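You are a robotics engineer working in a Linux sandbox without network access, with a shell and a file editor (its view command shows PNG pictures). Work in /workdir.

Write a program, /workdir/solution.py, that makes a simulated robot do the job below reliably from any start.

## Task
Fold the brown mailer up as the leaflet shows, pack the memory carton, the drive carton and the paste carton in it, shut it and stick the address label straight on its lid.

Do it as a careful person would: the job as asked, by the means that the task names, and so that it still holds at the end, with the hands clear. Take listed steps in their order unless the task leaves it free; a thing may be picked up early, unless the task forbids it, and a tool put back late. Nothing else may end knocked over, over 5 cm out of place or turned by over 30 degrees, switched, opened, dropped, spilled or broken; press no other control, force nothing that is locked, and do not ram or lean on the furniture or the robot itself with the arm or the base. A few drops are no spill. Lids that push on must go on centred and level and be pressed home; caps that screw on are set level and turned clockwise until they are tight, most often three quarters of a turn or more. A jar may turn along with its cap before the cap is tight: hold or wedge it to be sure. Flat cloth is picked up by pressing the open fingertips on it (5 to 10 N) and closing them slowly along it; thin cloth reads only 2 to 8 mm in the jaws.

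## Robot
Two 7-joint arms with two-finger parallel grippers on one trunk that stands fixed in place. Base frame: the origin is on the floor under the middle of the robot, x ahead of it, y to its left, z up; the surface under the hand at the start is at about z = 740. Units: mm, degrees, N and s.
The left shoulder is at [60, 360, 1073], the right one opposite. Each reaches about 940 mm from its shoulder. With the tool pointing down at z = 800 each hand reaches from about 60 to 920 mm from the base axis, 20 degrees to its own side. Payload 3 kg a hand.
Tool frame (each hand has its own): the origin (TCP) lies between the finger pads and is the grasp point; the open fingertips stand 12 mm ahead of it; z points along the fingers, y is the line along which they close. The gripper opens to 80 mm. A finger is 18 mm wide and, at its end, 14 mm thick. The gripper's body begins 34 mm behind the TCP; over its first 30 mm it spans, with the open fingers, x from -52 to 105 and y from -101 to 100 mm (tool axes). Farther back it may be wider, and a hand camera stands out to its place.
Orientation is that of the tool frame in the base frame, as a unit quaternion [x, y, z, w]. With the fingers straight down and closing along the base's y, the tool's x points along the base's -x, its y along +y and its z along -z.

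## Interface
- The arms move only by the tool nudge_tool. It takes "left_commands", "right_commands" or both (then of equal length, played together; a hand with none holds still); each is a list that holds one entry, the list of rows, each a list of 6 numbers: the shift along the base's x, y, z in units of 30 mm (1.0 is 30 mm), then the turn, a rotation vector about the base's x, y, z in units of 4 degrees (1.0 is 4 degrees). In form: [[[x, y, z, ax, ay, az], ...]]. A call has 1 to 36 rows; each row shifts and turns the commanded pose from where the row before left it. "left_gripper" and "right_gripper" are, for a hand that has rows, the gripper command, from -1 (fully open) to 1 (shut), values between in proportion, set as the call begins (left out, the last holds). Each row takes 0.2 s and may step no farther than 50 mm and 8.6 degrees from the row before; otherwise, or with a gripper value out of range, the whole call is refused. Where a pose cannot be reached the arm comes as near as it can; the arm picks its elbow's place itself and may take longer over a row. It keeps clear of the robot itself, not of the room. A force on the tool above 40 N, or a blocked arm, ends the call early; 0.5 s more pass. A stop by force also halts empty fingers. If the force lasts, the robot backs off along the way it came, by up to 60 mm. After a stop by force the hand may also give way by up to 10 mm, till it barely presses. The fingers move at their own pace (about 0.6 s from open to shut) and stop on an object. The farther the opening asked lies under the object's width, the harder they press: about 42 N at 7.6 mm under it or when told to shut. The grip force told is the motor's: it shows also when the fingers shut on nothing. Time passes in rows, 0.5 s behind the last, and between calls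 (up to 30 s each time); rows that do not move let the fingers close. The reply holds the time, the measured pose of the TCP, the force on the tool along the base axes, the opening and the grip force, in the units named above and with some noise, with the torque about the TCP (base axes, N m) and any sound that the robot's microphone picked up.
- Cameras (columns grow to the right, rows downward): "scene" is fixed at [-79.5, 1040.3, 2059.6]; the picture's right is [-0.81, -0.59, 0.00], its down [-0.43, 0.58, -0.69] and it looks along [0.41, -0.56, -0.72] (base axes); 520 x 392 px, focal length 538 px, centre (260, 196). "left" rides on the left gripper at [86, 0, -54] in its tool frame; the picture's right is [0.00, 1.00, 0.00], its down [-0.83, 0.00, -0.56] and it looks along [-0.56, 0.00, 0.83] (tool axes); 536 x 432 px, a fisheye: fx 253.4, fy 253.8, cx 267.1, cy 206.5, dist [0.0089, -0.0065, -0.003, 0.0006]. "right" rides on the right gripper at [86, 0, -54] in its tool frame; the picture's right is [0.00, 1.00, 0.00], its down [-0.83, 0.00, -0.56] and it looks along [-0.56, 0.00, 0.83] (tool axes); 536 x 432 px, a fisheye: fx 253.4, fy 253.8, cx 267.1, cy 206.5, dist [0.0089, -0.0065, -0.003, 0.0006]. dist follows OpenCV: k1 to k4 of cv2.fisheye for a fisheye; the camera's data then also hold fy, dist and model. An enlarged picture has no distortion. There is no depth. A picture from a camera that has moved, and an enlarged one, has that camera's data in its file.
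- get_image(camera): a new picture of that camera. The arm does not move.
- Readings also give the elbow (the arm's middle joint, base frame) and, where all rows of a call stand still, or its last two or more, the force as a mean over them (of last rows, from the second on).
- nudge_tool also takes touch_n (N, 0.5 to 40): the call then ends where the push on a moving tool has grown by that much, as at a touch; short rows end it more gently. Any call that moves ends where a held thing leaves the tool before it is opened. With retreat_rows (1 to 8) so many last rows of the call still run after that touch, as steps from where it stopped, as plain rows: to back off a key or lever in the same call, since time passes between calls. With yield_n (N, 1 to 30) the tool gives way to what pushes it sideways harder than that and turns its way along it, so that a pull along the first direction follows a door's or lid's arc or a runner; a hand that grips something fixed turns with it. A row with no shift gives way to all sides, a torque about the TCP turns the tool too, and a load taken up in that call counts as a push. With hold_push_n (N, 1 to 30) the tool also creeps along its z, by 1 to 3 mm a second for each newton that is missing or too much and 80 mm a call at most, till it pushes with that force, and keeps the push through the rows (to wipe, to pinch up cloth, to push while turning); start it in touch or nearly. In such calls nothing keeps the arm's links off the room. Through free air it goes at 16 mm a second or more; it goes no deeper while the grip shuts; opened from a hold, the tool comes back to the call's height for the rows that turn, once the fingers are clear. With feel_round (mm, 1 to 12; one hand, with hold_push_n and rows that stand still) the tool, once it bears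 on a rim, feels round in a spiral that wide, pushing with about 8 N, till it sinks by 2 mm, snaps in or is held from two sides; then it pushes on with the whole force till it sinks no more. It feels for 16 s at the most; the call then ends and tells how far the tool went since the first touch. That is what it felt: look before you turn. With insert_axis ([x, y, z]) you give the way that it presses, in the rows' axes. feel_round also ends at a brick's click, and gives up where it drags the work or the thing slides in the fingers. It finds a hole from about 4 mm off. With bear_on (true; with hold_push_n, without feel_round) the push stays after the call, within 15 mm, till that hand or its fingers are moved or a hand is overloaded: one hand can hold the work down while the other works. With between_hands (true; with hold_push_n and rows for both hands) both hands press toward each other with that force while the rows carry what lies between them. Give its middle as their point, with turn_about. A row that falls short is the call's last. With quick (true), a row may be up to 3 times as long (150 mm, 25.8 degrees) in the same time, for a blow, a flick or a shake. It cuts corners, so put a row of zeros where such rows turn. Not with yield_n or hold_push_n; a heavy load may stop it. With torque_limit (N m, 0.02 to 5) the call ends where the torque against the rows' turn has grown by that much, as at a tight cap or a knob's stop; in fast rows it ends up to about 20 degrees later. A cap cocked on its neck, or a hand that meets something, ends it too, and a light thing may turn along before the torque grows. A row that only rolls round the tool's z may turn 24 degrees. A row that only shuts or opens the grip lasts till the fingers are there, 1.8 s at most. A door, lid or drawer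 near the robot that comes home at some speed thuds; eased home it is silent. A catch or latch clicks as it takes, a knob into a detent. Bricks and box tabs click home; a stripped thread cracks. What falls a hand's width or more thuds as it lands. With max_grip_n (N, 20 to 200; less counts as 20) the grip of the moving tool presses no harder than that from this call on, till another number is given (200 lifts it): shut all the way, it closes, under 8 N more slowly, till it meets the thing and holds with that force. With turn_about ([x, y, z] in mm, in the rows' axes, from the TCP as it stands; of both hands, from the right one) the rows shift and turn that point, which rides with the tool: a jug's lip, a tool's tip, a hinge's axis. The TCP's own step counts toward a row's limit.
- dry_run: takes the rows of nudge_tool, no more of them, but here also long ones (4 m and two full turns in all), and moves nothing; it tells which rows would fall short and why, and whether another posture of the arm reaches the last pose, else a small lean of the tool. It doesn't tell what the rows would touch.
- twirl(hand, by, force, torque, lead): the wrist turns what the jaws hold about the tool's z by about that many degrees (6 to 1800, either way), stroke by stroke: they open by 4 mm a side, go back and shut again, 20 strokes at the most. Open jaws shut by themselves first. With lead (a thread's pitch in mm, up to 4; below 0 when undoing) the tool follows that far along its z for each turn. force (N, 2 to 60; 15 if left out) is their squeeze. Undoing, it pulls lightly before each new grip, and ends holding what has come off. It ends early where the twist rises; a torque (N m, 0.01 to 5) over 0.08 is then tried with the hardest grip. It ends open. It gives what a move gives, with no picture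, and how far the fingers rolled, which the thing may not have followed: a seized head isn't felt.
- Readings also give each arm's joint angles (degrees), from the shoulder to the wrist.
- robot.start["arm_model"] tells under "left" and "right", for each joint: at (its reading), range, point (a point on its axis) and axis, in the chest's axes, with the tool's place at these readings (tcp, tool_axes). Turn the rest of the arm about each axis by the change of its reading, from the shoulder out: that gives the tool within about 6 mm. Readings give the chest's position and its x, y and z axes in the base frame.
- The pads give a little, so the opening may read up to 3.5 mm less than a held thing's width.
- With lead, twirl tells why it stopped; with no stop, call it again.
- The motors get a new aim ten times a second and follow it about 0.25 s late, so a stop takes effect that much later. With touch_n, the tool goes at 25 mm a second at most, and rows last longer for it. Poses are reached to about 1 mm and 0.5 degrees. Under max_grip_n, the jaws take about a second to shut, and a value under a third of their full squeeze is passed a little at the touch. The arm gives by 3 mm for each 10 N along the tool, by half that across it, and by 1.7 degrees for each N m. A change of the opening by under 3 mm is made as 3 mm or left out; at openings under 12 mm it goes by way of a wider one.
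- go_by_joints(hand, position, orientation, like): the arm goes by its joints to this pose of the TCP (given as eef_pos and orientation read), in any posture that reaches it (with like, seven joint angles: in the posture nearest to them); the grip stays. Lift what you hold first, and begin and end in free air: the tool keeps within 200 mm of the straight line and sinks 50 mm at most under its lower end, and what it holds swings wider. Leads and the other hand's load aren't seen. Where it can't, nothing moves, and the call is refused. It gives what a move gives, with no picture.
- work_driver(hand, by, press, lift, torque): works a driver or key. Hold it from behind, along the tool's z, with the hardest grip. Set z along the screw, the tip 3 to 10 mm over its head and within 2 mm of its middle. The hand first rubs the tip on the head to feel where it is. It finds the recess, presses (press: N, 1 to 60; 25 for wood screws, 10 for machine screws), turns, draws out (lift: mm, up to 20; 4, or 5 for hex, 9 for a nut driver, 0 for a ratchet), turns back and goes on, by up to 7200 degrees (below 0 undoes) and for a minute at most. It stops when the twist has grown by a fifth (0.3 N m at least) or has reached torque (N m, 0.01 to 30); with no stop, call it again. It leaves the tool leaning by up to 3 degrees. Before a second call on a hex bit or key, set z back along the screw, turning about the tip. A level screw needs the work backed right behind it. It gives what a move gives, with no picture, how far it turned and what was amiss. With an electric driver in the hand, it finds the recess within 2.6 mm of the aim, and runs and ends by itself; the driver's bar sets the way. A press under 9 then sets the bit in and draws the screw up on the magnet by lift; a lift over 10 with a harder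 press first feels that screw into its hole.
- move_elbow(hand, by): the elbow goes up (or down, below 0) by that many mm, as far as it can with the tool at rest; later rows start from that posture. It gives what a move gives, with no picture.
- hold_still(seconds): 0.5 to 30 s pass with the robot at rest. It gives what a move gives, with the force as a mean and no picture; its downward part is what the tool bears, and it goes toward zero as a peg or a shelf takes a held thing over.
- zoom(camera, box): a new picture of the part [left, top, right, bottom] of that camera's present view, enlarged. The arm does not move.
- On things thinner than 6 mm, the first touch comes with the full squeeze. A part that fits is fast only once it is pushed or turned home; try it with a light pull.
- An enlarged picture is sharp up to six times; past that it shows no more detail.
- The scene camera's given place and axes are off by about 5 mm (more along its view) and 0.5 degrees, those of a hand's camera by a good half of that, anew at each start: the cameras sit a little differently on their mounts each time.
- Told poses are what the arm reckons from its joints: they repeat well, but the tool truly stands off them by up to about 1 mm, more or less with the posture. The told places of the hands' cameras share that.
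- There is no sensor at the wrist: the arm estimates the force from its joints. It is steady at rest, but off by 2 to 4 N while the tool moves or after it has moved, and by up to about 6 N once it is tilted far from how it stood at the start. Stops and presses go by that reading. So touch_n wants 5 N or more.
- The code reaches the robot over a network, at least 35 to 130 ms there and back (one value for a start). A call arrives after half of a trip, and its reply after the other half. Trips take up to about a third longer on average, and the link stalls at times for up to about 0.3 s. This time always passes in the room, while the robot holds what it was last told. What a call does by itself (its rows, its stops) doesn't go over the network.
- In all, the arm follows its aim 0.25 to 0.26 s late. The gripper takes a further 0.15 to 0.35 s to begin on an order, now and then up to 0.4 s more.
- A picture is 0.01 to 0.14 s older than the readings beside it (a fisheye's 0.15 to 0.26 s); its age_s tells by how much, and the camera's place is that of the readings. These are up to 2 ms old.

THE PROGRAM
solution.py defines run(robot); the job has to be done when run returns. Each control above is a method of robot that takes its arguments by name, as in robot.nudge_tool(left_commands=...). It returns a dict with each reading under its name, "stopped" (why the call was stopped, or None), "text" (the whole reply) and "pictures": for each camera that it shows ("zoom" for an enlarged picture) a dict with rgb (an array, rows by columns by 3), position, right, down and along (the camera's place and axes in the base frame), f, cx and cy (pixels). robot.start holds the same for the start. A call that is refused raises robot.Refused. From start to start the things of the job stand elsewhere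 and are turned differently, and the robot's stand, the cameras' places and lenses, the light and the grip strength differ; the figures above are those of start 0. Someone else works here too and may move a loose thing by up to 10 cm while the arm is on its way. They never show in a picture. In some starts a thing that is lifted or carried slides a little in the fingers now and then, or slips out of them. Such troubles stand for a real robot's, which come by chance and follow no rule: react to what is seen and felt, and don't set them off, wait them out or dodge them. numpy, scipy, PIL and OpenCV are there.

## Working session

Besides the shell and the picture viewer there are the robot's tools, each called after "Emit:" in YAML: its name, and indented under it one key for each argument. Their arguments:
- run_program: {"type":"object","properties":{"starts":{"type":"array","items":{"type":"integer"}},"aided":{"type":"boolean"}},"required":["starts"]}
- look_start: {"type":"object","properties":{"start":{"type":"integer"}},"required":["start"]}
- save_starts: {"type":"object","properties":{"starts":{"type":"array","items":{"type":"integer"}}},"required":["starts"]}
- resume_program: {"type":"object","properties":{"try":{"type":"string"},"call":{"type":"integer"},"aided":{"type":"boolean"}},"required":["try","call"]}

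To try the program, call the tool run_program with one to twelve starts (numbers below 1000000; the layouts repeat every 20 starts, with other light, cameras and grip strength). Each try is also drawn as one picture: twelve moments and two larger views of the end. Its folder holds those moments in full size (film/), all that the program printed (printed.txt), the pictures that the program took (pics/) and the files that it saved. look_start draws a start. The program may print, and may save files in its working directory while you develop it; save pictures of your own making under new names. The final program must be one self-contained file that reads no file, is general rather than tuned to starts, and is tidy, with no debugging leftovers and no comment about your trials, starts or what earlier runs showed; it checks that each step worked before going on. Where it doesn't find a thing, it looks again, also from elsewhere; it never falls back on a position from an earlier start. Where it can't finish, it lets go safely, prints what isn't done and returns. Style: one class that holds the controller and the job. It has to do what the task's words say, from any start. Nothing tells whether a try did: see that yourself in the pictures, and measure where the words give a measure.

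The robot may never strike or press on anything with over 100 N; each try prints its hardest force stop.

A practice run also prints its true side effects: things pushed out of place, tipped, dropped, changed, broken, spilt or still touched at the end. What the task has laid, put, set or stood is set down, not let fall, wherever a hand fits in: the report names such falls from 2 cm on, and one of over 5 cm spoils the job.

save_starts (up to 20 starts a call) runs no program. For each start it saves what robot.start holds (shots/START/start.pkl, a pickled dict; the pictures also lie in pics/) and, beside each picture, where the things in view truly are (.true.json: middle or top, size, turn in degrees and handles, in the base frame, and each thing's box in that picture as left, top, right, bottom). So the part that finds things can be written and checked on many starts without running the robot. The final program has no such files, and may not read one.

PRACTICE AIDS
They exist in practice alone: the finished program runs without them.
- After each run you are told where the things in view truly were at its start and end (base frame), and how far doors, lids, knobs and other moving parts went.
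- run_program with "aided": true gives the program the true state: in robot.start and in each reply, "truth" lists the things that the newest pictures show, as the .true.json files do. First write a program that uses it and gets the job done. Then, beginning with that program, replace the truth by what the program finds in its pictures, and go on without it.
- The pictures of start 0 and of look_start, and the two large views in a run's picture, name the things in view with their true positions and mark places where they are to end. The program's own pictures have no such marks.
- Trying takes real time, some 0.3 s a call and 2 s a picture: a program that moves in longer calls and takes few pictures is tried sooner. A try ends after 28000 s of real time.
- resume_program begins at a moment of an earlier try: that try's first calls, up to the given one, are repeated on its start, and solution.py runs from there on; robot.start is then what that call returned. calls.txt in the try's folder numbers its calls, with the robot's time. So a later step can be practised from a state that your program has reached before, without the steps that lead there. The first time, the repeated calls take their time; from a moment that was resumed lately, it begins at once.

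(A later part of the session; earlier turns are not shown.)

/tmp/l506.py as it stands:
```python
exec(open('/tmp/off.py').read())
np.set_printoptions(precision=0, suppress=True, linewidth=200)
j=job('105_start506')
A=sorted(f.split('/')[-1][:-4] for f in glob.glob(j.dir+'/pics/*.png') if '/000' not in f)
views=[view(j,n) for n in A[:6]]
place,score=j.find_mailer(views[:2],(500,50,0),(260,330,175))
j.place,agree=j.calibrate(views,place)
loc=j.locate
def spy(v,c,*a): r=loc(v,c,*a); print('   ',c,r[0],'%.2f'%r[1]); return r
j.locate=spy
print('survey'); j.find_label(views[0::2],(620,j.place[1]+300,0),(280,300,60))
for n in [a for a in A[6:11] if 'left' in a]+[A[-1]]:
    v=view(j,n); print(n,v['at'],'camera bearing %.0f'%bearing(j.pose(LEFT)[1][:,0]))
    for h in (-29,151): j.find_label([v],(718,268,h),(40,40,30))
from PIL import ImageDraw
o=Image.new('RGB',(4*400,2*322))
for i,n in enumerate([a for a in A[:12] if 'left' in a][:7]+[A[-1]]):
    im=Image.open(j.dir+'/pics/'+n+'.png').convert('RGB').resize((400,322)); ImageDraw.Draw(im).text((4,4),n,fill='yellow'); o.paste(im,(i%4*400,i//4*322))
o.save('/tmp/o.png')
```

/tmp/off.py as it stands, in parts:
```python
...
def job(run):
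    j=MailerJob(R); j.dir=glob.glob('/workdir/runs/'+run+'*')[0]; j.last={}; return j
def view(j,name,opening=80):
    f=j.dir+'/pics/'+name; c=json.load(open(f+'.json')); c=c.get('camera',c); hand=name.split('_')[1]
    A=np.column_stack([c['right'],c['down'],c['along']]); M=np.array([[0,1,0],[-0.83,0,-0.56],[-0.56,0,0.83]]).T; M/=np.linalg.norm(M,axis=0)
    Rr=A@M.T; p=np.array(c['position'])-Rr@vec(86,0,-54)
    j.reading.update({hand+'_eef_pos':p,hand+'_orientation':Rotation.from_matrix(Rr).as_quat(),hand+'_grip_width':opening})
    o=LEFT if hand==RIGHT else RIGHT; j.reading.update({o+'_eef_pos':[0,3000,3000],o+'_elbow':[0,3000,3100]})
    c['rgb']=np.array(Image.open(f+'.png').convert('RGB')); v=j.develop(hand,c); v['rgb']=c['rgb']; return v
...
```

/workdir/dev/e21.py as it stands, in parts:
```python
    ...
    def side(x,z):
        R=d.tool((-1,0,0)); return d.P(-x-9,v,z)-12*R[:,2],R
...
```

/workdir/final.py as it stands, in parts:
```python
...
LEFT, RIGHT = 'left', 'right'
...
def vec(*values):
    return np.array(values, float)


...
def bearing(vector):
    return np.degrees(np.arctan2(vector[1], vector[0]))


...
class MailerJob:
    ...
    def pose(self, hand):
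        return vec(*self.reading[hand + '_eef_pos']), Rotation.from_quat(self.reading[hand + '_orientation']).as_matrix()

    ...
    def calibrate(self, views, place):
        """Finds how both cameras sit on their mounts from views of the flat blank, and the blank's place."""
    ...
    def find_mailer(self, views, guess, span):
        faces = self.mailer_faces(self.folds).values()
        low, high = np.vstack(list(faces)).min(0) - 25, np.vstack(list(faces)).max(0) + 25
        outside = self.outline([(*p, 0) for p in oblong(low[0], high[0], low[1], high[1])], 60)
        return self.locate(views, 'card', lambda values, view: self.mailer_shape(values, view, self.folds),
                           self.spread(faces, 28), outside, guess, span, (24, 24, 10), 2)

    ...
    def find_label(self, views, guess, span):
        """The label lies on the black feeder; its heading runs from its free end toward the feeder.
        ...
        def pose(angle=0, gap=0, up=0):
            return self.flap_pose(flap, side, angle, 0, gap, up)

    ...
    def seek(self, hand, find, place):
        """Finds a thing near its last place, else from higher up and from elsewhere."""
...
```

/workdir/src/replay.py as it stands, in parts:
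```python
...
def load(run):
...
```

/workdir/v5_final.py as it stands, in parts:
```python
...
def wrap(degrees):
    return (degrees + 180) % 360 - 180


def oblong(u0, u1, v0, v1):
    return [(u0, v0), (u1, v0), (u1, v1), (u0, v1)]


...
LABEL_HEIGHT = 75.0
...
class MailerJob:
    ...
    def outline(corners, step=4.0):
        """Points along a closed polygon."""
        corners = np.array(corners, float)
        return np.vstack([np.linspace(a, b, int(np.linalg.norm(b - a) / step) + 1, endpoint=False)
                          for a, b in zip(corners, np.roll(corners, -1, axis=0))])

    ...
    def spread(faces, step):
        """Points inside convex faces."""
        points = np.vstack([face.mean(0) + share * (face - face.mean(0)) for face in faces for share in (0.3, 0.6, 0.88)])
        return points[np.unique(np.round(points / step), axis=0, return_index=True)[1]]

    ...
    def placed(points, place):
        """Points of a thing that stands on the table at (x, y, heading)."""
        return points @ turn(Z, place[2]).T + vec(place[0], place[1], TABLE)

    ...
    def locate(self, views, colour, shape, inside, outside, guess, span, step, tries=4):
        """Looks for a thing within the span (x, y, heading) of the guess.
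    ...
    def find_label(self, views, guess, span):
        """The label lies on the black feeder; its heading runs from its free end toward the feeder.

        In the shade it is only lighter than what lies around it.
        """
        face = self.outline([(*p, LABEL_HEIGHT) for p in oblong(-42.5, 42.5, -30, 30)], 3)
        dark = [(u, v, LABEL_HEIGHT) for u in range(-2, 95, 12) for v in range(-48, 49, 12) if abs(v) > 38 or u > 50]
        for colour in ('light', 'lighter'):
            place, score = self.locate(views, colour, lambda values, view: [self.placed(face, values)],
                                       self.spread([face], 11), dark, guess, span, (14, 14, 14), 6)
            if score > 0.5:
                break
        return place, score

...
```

```bash
cd /workdir; grep -n "def seek" -A32 v5_final.py; grep -n "find_label" v5_final.py; grep -n "def locate" -A40 v5_final.py; grep -n "def survey" -A45 v5_final.py; cat /tmp/lab.py; timeout 60 python /tmp/l506.py; ls -d */105_start506 2>/dev/null; cat $(ls -d */105_start506)/printed.txt; nproc
```

```text
1217:    def seek(self, hand, find, place):
1218-        """Finds a thing near its last place, else from higher up and from elsewhere."""
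1219-        views = []
1220-        for x, y, z in [(None, None, None), (*place[:2], 1010), (450, SIDE[hand] * 250, 1080), (650, SIDE[hand] * 250, 1050), (500, 0, 1080)]:
1221-            if x:
1222-                self.play({hand: [shifted(self.aim[hand], Z * max(1010 - self.aim[hand][0][2], 0))]}, 48)
1223-                self.play({hand: self.winding(hand, (vec(min(x, 750), y, z), downward(180, -15)))}, 48, 8.5, {hand: 80})
1224-            views = views[-1:] + [self.picture(hand)]
1225-            found, score = find(views, place, 320 if x else 115)
1226-            if score > 0.5:
1227-                return found
1228-        raise RuntimeError('a thing is not found')
1229-
1230-    def carton_pose(self, name, place):
1231-        """The grip on the upper half of a carton; far from the shoulder the hand leans."""
1232-        outward = place[:2] - SHOULDER[RIGHT]
1233-        lean = np.interp(np.linalg.norm(outward), (REACH, REACH + 80), (0, 20))
1234-        rotation = turn(vec(*polar(bearing(outward) - 90), 0), lean) @ self.carton_grip(place[2])
1235-        return vec(*place[:2], TABLE + CARTONS[name][0][2] - 8) - TIP * rotation[:, 2], rotation
1236-
1237-    @staticmethod
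1238-    def roomy(pose, up=0, hand=RIGHT):
1239-        """So far above a pose, and farther out if the wrist would come too near its shoulder there."""
1240-        outward = (pose[0] - WRIST * pose[1][:, 2])[:2] - SHOULDER[hand]
1241-        return shifted(pose, vec(*unit(outward) * max(NEAR - np.linalg.norm(outward), 0), up))
1242-
1243-    def lane(self, height, rotation):
1244-        """The way from beside the box to its front, past the upright lid."""
1245-        return [self.roomy(self.tcp((-25, v, height), rotation)) for v in (-262, -175)]
1246-
1247-    def round_lid(self, pose, height, grip=None):
1248-        """Hops to a pose on the right of the mailer, by way of the lane that is clear of the upright lid."""
1249-        start, end = self.local(self.aim[RIGHT][0]), self.local(pose[0])
607:    def find_label(self, views, guess, span):
1478:            return self.find_label(views, guess, (span, span, 60 if span < 200 else 175))
1598:        self.label, score = self.find_label(views[0::2], (620, self.place[1] + 300, 0), (280, 300, 60))
1601:            self.label = self.seek(LEFT, lambda views, guess, span: self.find_label(views, guess, (span, span, 175)), self.label)
442:    def locate(self, views, colour, shape, inside, outside, guess, span, step, tries=4):
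443-        """Looks for a thing within the span (x, y, heading) of the guess.
444-
445-        The inside points should show the colour and the outside ones should not. Gives its place
446-        and a score, which is above 0.5 for a good match.
447-        """
448-        maps = [(cv2.GaussianBlur(view[colour], (0, 0), 1.5) * 2 - 1) * view['seen'] for view in views]
449-        points = np.vstack([inside, outside])
450-        weights = np.r_[np.full(len(inside), 0.5 / len(inside)), np.full(len(outside), -0.5 / len(outside))]
451-
452-        def ranked(centre, span, step):
453-            xs, ys, headings = (c + np.arange(-int(s / d), int(s / d) + 1) * d for c, s, d in zip(centre, span, step))
454-            shifts = np.stack(np.meshgrid(xs, ys, [TABLE], indexing='ij'), axis=-1).reshape(-1, 1, 3)
455-            scores = np.array([sum(self.sample(image, self.project(view, points @ turn(Z, heading).T + shifts), 0) @ weights
456-                                   for view, image in zip(views, maps)) for heading in headings])
457-            return [(scores[k].max(), vec(*shifts[scores[k].argmax(), 0, :2], wrap(headings[k])))
458-                    for k in np.argsort(-scores.max(1))]
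459-
460-        step, found = vec(*step), []
461-        for _, start in ranked(guess, span, step)[:tries]:
462-            start = ranked(start, step * 1.01, step / 3)[0][1]
463-            place, agree, _ = self.fit(views, colour, shape, start, (10, 10, 8))
464-            seen = sum(self.sample(view['seen'], self.project(view, self.placed(points, place)), 0) @ abs(weights) for view in views)
465-            found.append(((ranked(place, (0, 0, 0), step)[0][0] / max(seen, 0.4) + agree) / 2, place))
466-        score, place = max(found, key=lambda entry: entry[0])
467-        return place, score
468-
469-    def edges(self, view, colour, faces, reach):
470-        """Where the picture has the edges that belong to the silhouette of the faces.
471-
472-        Gives the indices of the outline points that found one, their normals and the edges' offsets
473-        along them, and how many points were looking.
474-        """
475-        rings = [self.project(view, face) for face in faces]
476-        filled = np.zeros(view['seen'].shape, np.uint8)
477-        for ring in rings:
478-            cv2.fillPoly(filled, [np.round(ring * 8).astype(np.int32)], 1, shift=3)
479-        pixels = np.vstack(rings)
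480-        tangents = np.vstack([np.roll(ring, -1, axis=0) - np.roll(ring, 1, axis=0) for ring in rings])
481-        normals = tangents[:, ::-1] * (1, -1) / (np.linalg.norm(tangents, axis=1, keepdims=True) + 1e-9)
482-        ahead, behind = (sum(self.sample(filled, pixels + s * k * normals, 0).astype(int) for k in (2, 4)) for s in (1, -1))
1586:    def survey(self):
1587-        """Finds the blank, the cartons, the label and the free part of the table."""
1588-        for x, z in ((480, 1080), (620, 1080), (380, 1050)):
1589-            views = self.view_from((0, 0), x, 200, z, 180, -15)
1590-            place, score = self.find_mailer(views, (500, 50, 0), (260, 330, 175))
1591-            if score > 0.5:
1592-                views += self.view_from(place, 50, 170, 990, 90) + self.view_from(place, 130, 150, 960, 45)
1593-                self.place, agree = self.calibrate(views, place)
1594-                if agree > 0.55:
1595-                    break
1596-        else:
1597-            raise RuntimeError('the mailer is not found')
1598-        self.label, score = self.find_label(views[0::2], (620, self.place[1] + 300, 0), (280, 300, 60))
1599-        if score < 0.5:
1600-            self.rest(RIGHT)
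1601-            self.label = self.seek(LEFT, lambda views, guess, span: self.find_label(views, guess, (span, span, 175)), self.label)
1602-        self.rest(LEFT)
1603-        for name in CARTONS:
1604-            place, score = self.find_carton(views[1::2], name, (540, self.place[1] - 230, 0), 330)
1605-            self.cartons[name] = place if score > 0.5 else \
1606-                self.seek(RIGHT, lambda views, guess, span: self.find_carton(views, name, guess, span), place)
1607-        self.map_table(views)
1608-
1609-    def let_go(self, for_good=True):
1610-        """Puts down a carton, opens the jaws and takes the hands up and aside. Between tries, lid and label stay held."""
1611-        if self.carried in CARTONS and self.opening(RIGHT) > 10:
1612-            self.aim[RIGHT], pose = self.pose(RIGHT), self.carton_pose(self.carried, self.cartons[self.carried])
1613-            self.play({RIGHT: [self.roomy(self.aim[RIGHT])]})
1614-            self.round_lid(self.roomy(pose, 30), 100)
1615-            self.set_down(pose)
1616-        if for_good or self.carried in CARTONS:
1617-            self.carried = None
1618-        if for_good or self.held_by != 'lid' or not 1.2 < self.opening(self.holder) < 7:
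1619-            self.holder = self.held_by = None
1620-        free = [hand for hand in SIDE if hand != self.holder and not (hand == LEFT and self.carried)]
1621-        for hand in free:
1622-            self.aim[hand] = self.pose(hand)
1623-            self.play({hand: [self.aim[hand]] * 3}, grips={hand: min(self.opening(hand) + 26, 80)}, max_grip_n=200)
1624-            self.play({hand: [shifted(self.pose(hand), -80 * self.aim[hand][1][:, 2])]})
1625-        for hand in free:
1626-            self.rest(hand)
1627-        return free
1628-
1629-    def recover(self, folds):
1630-        free = self.let_go(for_good=False)
1631-        if self.place is not None:
exec(open('/tmp/off.py').read())
np.set_printoptions(precision=0, suppress=True, linewidth=200)
def one(run):
    j=job(run)
    N=sorted(f.split('/')[-1][:-4] for f in glob.glob(j.dir+'/pics/*.png') if '/000' not in f)[:6]
    views=[view(j,n) for n in N]
    place,score=j.find_mailer(views[:2],(500,50,0),(260,330,175))
    j.place,agree=j.calibrate(views,place)
    out=f'{run}'
    for mode in (0,25,40):
        for v in views:
            if mode:
                g=v['logs'].mean(2)
                w=v['seen']; loc=cv2.GaussianBlur(np.exp(g)*w,(0,0),mode)/(cv2.GaussianBlur(w,(0,0),mode)+1e-3)
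                v['light']=ramp(np.exp(g)/(loc+1e-3),0.45,1.55)
        l,s=j.find_label(views[0::2],(620,j.place[1]+300,0),(280,300,60))
        out+=f' | {l} {s:.2f}'
    return out
if __name__=='__main__':
    from multiprocessing import Pool
    for l in Pool(6).map(one,sorted(d.split('/')[-1] for a in sys.argv[1:] for d in glob.glob('/workdir/runs/'+a+'*'))): print(l)
survey
    light [785. 148.   8.] 0.32
    lighter [721. 269. -29.] 0.56
036_left [481. 142. 868.] camera bearing 112
    light [690. 231. -66.] 0.01
    lighter [676. 226. -66.] 0.01
    light [676. 226. 109.] 0.00
    lighter [676. 226. 109.] 0.00
664_left [795. 227. 981.] camera bearing -28
    light [718. 266. -29.] 0.60
    light [719. 267. 151.] 0.49
    lighter [719. 267. 152.] 0.54
runs/105_start506
Trying again to stick the label on: go_by_joints was refused: it found no way there; nothing moved
Trying again to stick the label on: go_by_joints was refused: it found no way there; nothing moved
Trying again to stick the label on: go_by_joints was refused: it found no way there; nothing moved
Trying again to stick the label on: go_by_joints was refused: it found no way there; nothing moved
Gave up: stick the label on: go_by_joints was refused: it found no way there; nothing moved. Not done: stick the label on; press the label down; check the label.
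2
```

```bash
cd /workdir; cp v5_final.py v7.py; python - <<'E'
s=open('v7.py').read()
old='''        In the shade it is only lighter than what lies around it.
        """
        face = self.outline([(*p, LABEL_HEIGHT) for p in oblong(-42.5, 42.5, -30, 30)], 3)
        dark = [(u, v, LABEL_HEIGHT) for u in range(-2, 95, 12) for v in range(-48, 49, 12) if abs(v) > 38 or u > 50]
        for colour in ('light', 'lighter'):
            place, score = self.locate(views, colour, lambda values, view: [self.placed(face, values)],
                                       self.spread([face], 11), dark, guess, span, (14, 14, 14), 6)
            if score > 0.5:
'''
new='''        In the shade it is only lighter than what lies around it. Its two ends look alike, so a label
        whose free end seems to face away from the robot is also tried the other way round.
        """
        face = self.outline([(*p, LABEL_HEIGHT) for p in oblong(-42.5, 42.5, -30, 30)], 3)
        dark = [(u, v, LABEL_HEIGHT) for u in range(-2, 95, 12) for v in range(-48, 49, 12) if abs(v) > 38 or u > 50]

        def match(colour, guess, span):
            return self.locate(views, colour, lambda values, view: [self.placed(face, values)],
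                               self.spread([face], 11), dark, guess, span, (14, 14, 14), 6)

        for colour in ('light', 'lighter'):
            place, score = match(colour, guess, span)
            if abs(wrap(place[2])) > 90:
                place, score = max((place, score), match(colour, place + (0, 0, 180), (0, 0, 0)), key=lambda found: found[1])
            if score > 0.5:
'''
assert s.count(old)==1
open('v7.py','w').write(s.replace(old,new))
E
cat /tmp/off.py; ls runs/105_start506/pics/*left.png | xargs -n1 basename | tr '\n' ' '; grep -n "go_by_joints\|get_image" runs/105_start506/calls.txt | tail -40 | cut -c1-150
```

```text
import sys,json,glob,pickle; sys.path.insert(0,'/workdir')
import numpy as np, importlib
from PIL import Image
import final as F
from final import *
class R:
    start={**{h+'_eef_pos':[0,0,3000] for h in SIDE},**{h+'_orientation':[0,1,0,0] for h in SIDE},**{h+'_grip_width':80 for h in SIDE},**{h+'_elbow':[0,0,3000] for h in SIDE}}
def job(run):
    j=MailerJob(R); j.dir=glob.glob('/workdir/runs/'+run+'*')[0]; j.last={}; return j
def view(j,name,opening=80):
    f=j.dir+'/pics/'+name; c=json.load(open(f+'.json')); c=c.get('camera',c); hand=name.split('_')[1]
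    A=np.column_stack([c['right'],c['down'],c['along']]); M=np.array([[0,1,0],[-0.83,0,-0.56],[-0.56,0,0.83]]).T; M/=np.linalg.norm(M,axis=0)
    Rr=A@M.T; p=np.array(c['position'])-Rr@vec(86,0,-54)
    j.reading.update({hand+'_eef_pos':p,hand+'_orientation':Rotation.from_matrix(Rr).as_quat(),hand+'_grip_width':opening})
    o=LEFT if hand==RIGHT else RIGHT; j.reading.update({o+'_eef_pos':[0,3000,3000],o+'_elbow':[0,3000,3100]})
    c['rgb']=np.array(Image.open(f+'.png').convert('RGB')); v=j.develop(hand,c); v['rgb']=c['rgb']; return v
def calib(j,place):
    N=sorted(f.split('/')[-1][:-4] for f in glob.glob(j.dir+'/pics/*.png') if '/000' not in f)[:6]
    return j.calibrate([view(j,n) for n in N],vec(*place))
def boxed(j):
    j.folds.update({k:90. for k in PANELS}); j.folds.update({'floor':0,'lid':2,'tuck':0,'left wing':88,'right wing':88,'back':89})
000_left.png 003_left.png 009_left.png 015_left.png 036_left.png 089_left.png 100_left.png 107_left.png 137_left.png 156_left.png 163_left.png 217_left.png 245_left.png 296_left.png 380_left.png 409_left.png 441_left.png 483_left.png 492_left.png 504_left.png 513_left.png 537_left.png 549_left.png 558_left.png 565_left.png 569_left.png 573_left.png 588_left.png 595_left.png 611_left.png 618_left.png 634_left.png 641_left.png 656_left.png 664_left.png 453:453 744.6 s get_image
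455:455 746.0 s get_image
457:457 754.0 s go_by_joints
459:459 758.4 s go_by_joints
462:462 761.1 s get_image
477:477 790.0 s go_by_joints
485:485 802.5 s get_image
496:496 820.1 s get_image
505:505 834.6 s get_image
507:507 836.0 s get_image
509:509 841.2 s go_by_joints
512:512 844.7 s get_image
516:516 849.1 s get_image
519:519 858.5 s get_image
526:526 876.8 s go_by_joints
528:528 883.4 s go_by_joints
532:532 887.7 s get_image
534:534 889.1 s get_image
536:536 895.5 s go_by_joints
539:539 900.4 s get_image
546:546 918.5 s go_by_joints
548:548 920.8 s go_by_joints
552:552 925.2 s get_image
554:554 926.6 s get_image
556:556 932.7 s go_by_joints
559:559 937.5 s get_image
566:566 955.9 s go_by_joints
568:568 958.2 s go_by_joints
572:572 962.3 s get_image
574:574 963.7 s get_image
576:576 970.7 s go_by_joints
579:579 975.6 s get_image
586:586 993.7 s go_by_joints
588:588 996.0 s go_by_joints
592:592 1000.6 s get_image
594:594 1002.0 s get_image
596:596 1008.8 s go_by_joints
599:599 1013.5 s get_image
606:606 1032.1 s go_by_joints
608:608 1034.4 s go_by_joints
```

```bash
cd /workdir; cp final.py v6_draft.py; cp v7.py final.py; cat > /tmp/l7.py <<'E'
exec(open('/tmp/off.py').read())
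import v5_final as OLD
np.set_printoptions(precision=0, suppress=True, linewidth=200)
j=job('105_start506')
A=sorted(f.split('/')[-1][:-4] for f in glob.glob(j.dir+'/pics/*.png') if '/000' not in f)
views=[view(j,n) for n in A[:6]]
place,score=j.find_mailer(views[:2],(500,50,0),(260,330,175))
j.place,agree=j.calibrate(views,place)
for n in ('549_left','558_left','565_left','569_left','573_left','588_left','664_left'):
    v=view(j,n); out=f'{n} {v["at"]} bearing {bearing(j.pose(LEFT)[1][:,0]):.0f}'
    for guess,span in (((721,269,-29),(115,115,60)),((721,269,151),(115,115,60))):
        for name,f in (('old',OLD.MailerJob.find_label),('new',MailerJob.find_label)):
            p,s=f(j,[v],vec(*guess),span); out+=f' | {name}{p} {s:.2f}'
    print(out,flush=True)
E
timeout 100 python /tmp/l7.py
```

```text
549_left [436. 357. 983.] bearing 96 | old[720. 268. -29.] 0.70 | new[720. 268. -29.] 0.70 | old[720. 268. 151.] 0.91 | new[720. 268. 151.] 0.91
558_left [431. 356. 982.] bearing 96 | old[745. 254. -28.] 0.51 | new[745. 254. -28.] 0.51 | old[720. 268. 151.] 0.87 | new[720. 268. 151.] 0.87
565_left [645. 310. 980.] bearing 151 | old[718. 269. -29.] 0.51 | new[718. 269. -29.] 0.51 | old[719. 270. 152.] 0.42 | new[719. 270. -29.] 0.46
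569_left [ 652.  268. 1085.] bearing 180 | old[718. 269. -28.] 0.71 | new[718. 269. -28.] 0.71 | old[718. 270. 152.] 0.67 | new[718. 270. -29.] 0.74
573_left [794. 226. 979.] bearing -29 | old[719. 267. -27.] 0.59 | new[719. 267. -27.] 0.59 | old[718. 267. 149.] 0.52 | new[719. 268. -29.] 0.60
588_left [429. 357. 992.] bearing 96 | old[719. 269. -29.] 0.66 | new[719. 269. -29.] 0.66 | old[719. 269. 151.] 0.87 | new[719. 269. 151.] 0.87
664_left [795. 227. 981.] bearing -28 | old[718. 266. -29.] 0.60 | new[718. 266. -29.] 0.60 | old[718. 267. 152.] 0.53 | new[719. 267. -29.] 0.56
```

```bash
cd /workdir; python - <<'E'
s=open('v5_final.py').read()
def rep(a,b):
    global s
    assert s.count(a)==1,a
    s=s.replace(a,b)
rep('''        return place, score

    def map_table(self, views):''','''        return place, score

    def find_label_anew(self, views, guess, span):
        """For a label whose heading is unknown. Its two ends look alike, but the free one faces the robot's side."""
        return self.find_label(views, (*guess[:2], 0), (span, span, 85))

    def map_table(self, views):''')
rep('''            return self.find_label(views, guess, (span, span, 60 if span < 200 else 175))
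''','''            return self.find_label(views, guess, (span, span, 60)) if span < 200 else self.find_label_anew(views, guess, span)
''')
rep('''self.seek(LEFT, lambda views, guess, span: self.find_label(views, guess, (span, span, 175)), self.label)''','''self.seek(LEFT, self.find_label_anew, self.label)''')
open('v7.py','w').write(s)
E
cp v7.py final.py; diff v5_final.py v7.py; cat > /tmp/l7.py <<'E'
exec(open('/tmp/off.py').read())
import v5_final as OLD
np.set_printoptions(precision=0, suppress=True, linewidth=200)
j=job('105_start506')
A=sorted(f.split('/')[-1][:-4] for f in glob.glob(j.dir+'/pics/*.png') if '/000' not in f)
views=[view(j,n) for n in A[:6]]
place,score=j.find_mailer(views[:2],(500,50,0),(260,330,175))
j.place,agree=j.calibrate(views,place)
V=[view(j,n) for n in ('565_left','569_left')]
for vs in (V,V[1:]):
    print('old',*OLD.MailerJob.find_label(j,vs,vec(721,269,-29),(320,320,175)),'new',*j.find_label_anew(vs,vec(721,269,-29),320),flush=True)
o=Image.new('RGB',(3*536,432))
for i,n in enumerate(('549_left','565_left','569_left')): o.paste(Image.open(j.dir+'/pics/'+n+'.png').convert('RGB'),(i*536,0))
o.save('/tmp/o.png')
E
timeout 100 python /tmp/l7.py; python - <<'E'
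import json,glob
for d in sorted(glob.glob('/workdir/shots/*'),key=lambda p:int(p.split('/')[-1]))[:20]:
    for f in glob.glob(d+'/pics/*scene*.true.json'):
        t=json.load(open(f)); t=t.get('things',t) if isinstance(t,dict) else t
        it=t.items() if isinstance(t,dict) else [(x.get('name'),x) for x in t]
        print(d.split('/')[-1],[(n,[v for k,v in x.items() if 'turn' in k]) for n,x in it if 'feed' in n or 'label' in n])
E
```

```text
620a621,624
>     def find_label_anew(self, views, guess, span):
>         """For a label whose heading is unknown. Its two ends look alike, but the free one faces the robot's side."""
>         return self.find_label(views, (*guess[:2], 0), (span, span, 85))
> 
1478c1482
<             return self.find_label(views, guess, (span, span, 60 if span < 200 else 175))
---
>             return self.find_label(views, guess, (span, span, 60)) if span < 200 else self.find_label_anew(views, guess, span)
1601c1605
<             self.label = self.seek(LEFT, lambda views, guess, span: self.find_label(views, guess, (span, span, 175)), self.label)
---
>             self.label = self.seek(LEFT, self.find_label_anew, self.label)
old [718. 269. 151.] 0.5827168215635945 new [718. 269. -29.] 0.5414711413900262
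old [718. 269. -29.] 0.7001169307472761 new [718. 269. -29.] 0.7215581355009543
0 [('address label', []), ('label feeder', [])]
1 [('address label', []), ('label feeder', [])]
2 [('address label', []), ('label feeder', [])]
3 [('address label', []), ('label feeder', [])]
4 [('address label', []), ('label feeder', [])]
5 [('address label', []), ('label feeder', [])]
6 [('address label', [])]
7 [('address label', [])]
8 [('address label', []), ('label feeder', [])]
9 [('address label', []), ('label feeder', [])]
10 [('address label', []), ('label feeder', [])]
11 [('address label', [])]
12 [('address label', []), ('label feeder', [])]
13 [('address label', []), ('label feeder', [])]
14 [('address label', []), ('label feeder', [])]
15 [('address label', [])]
16 [('address label', []), ('label feeder', [])]
17 [('address label', []), ('label feeder', [])]
18 [('address label', []), ('label feeder', [])]
19 [('address label', []), ('label feeder', [])]
```

View /tmp/o.png

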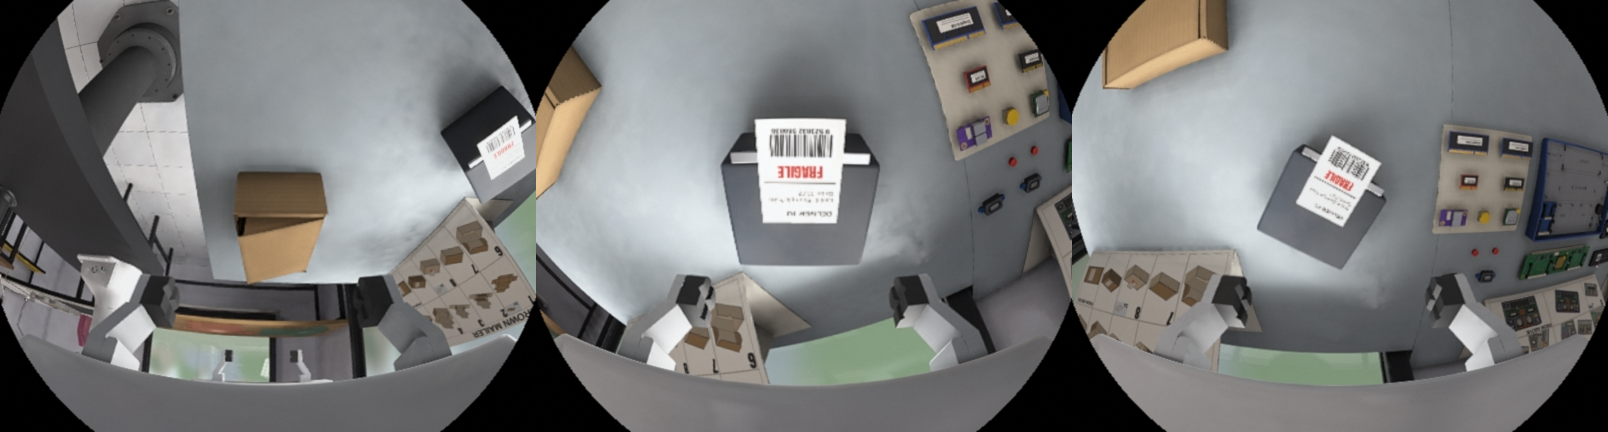

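```bash
cd /workdir; cp v7.py solution.py; python -m py_compile solution.py && echo ok
```

```text
ok
```

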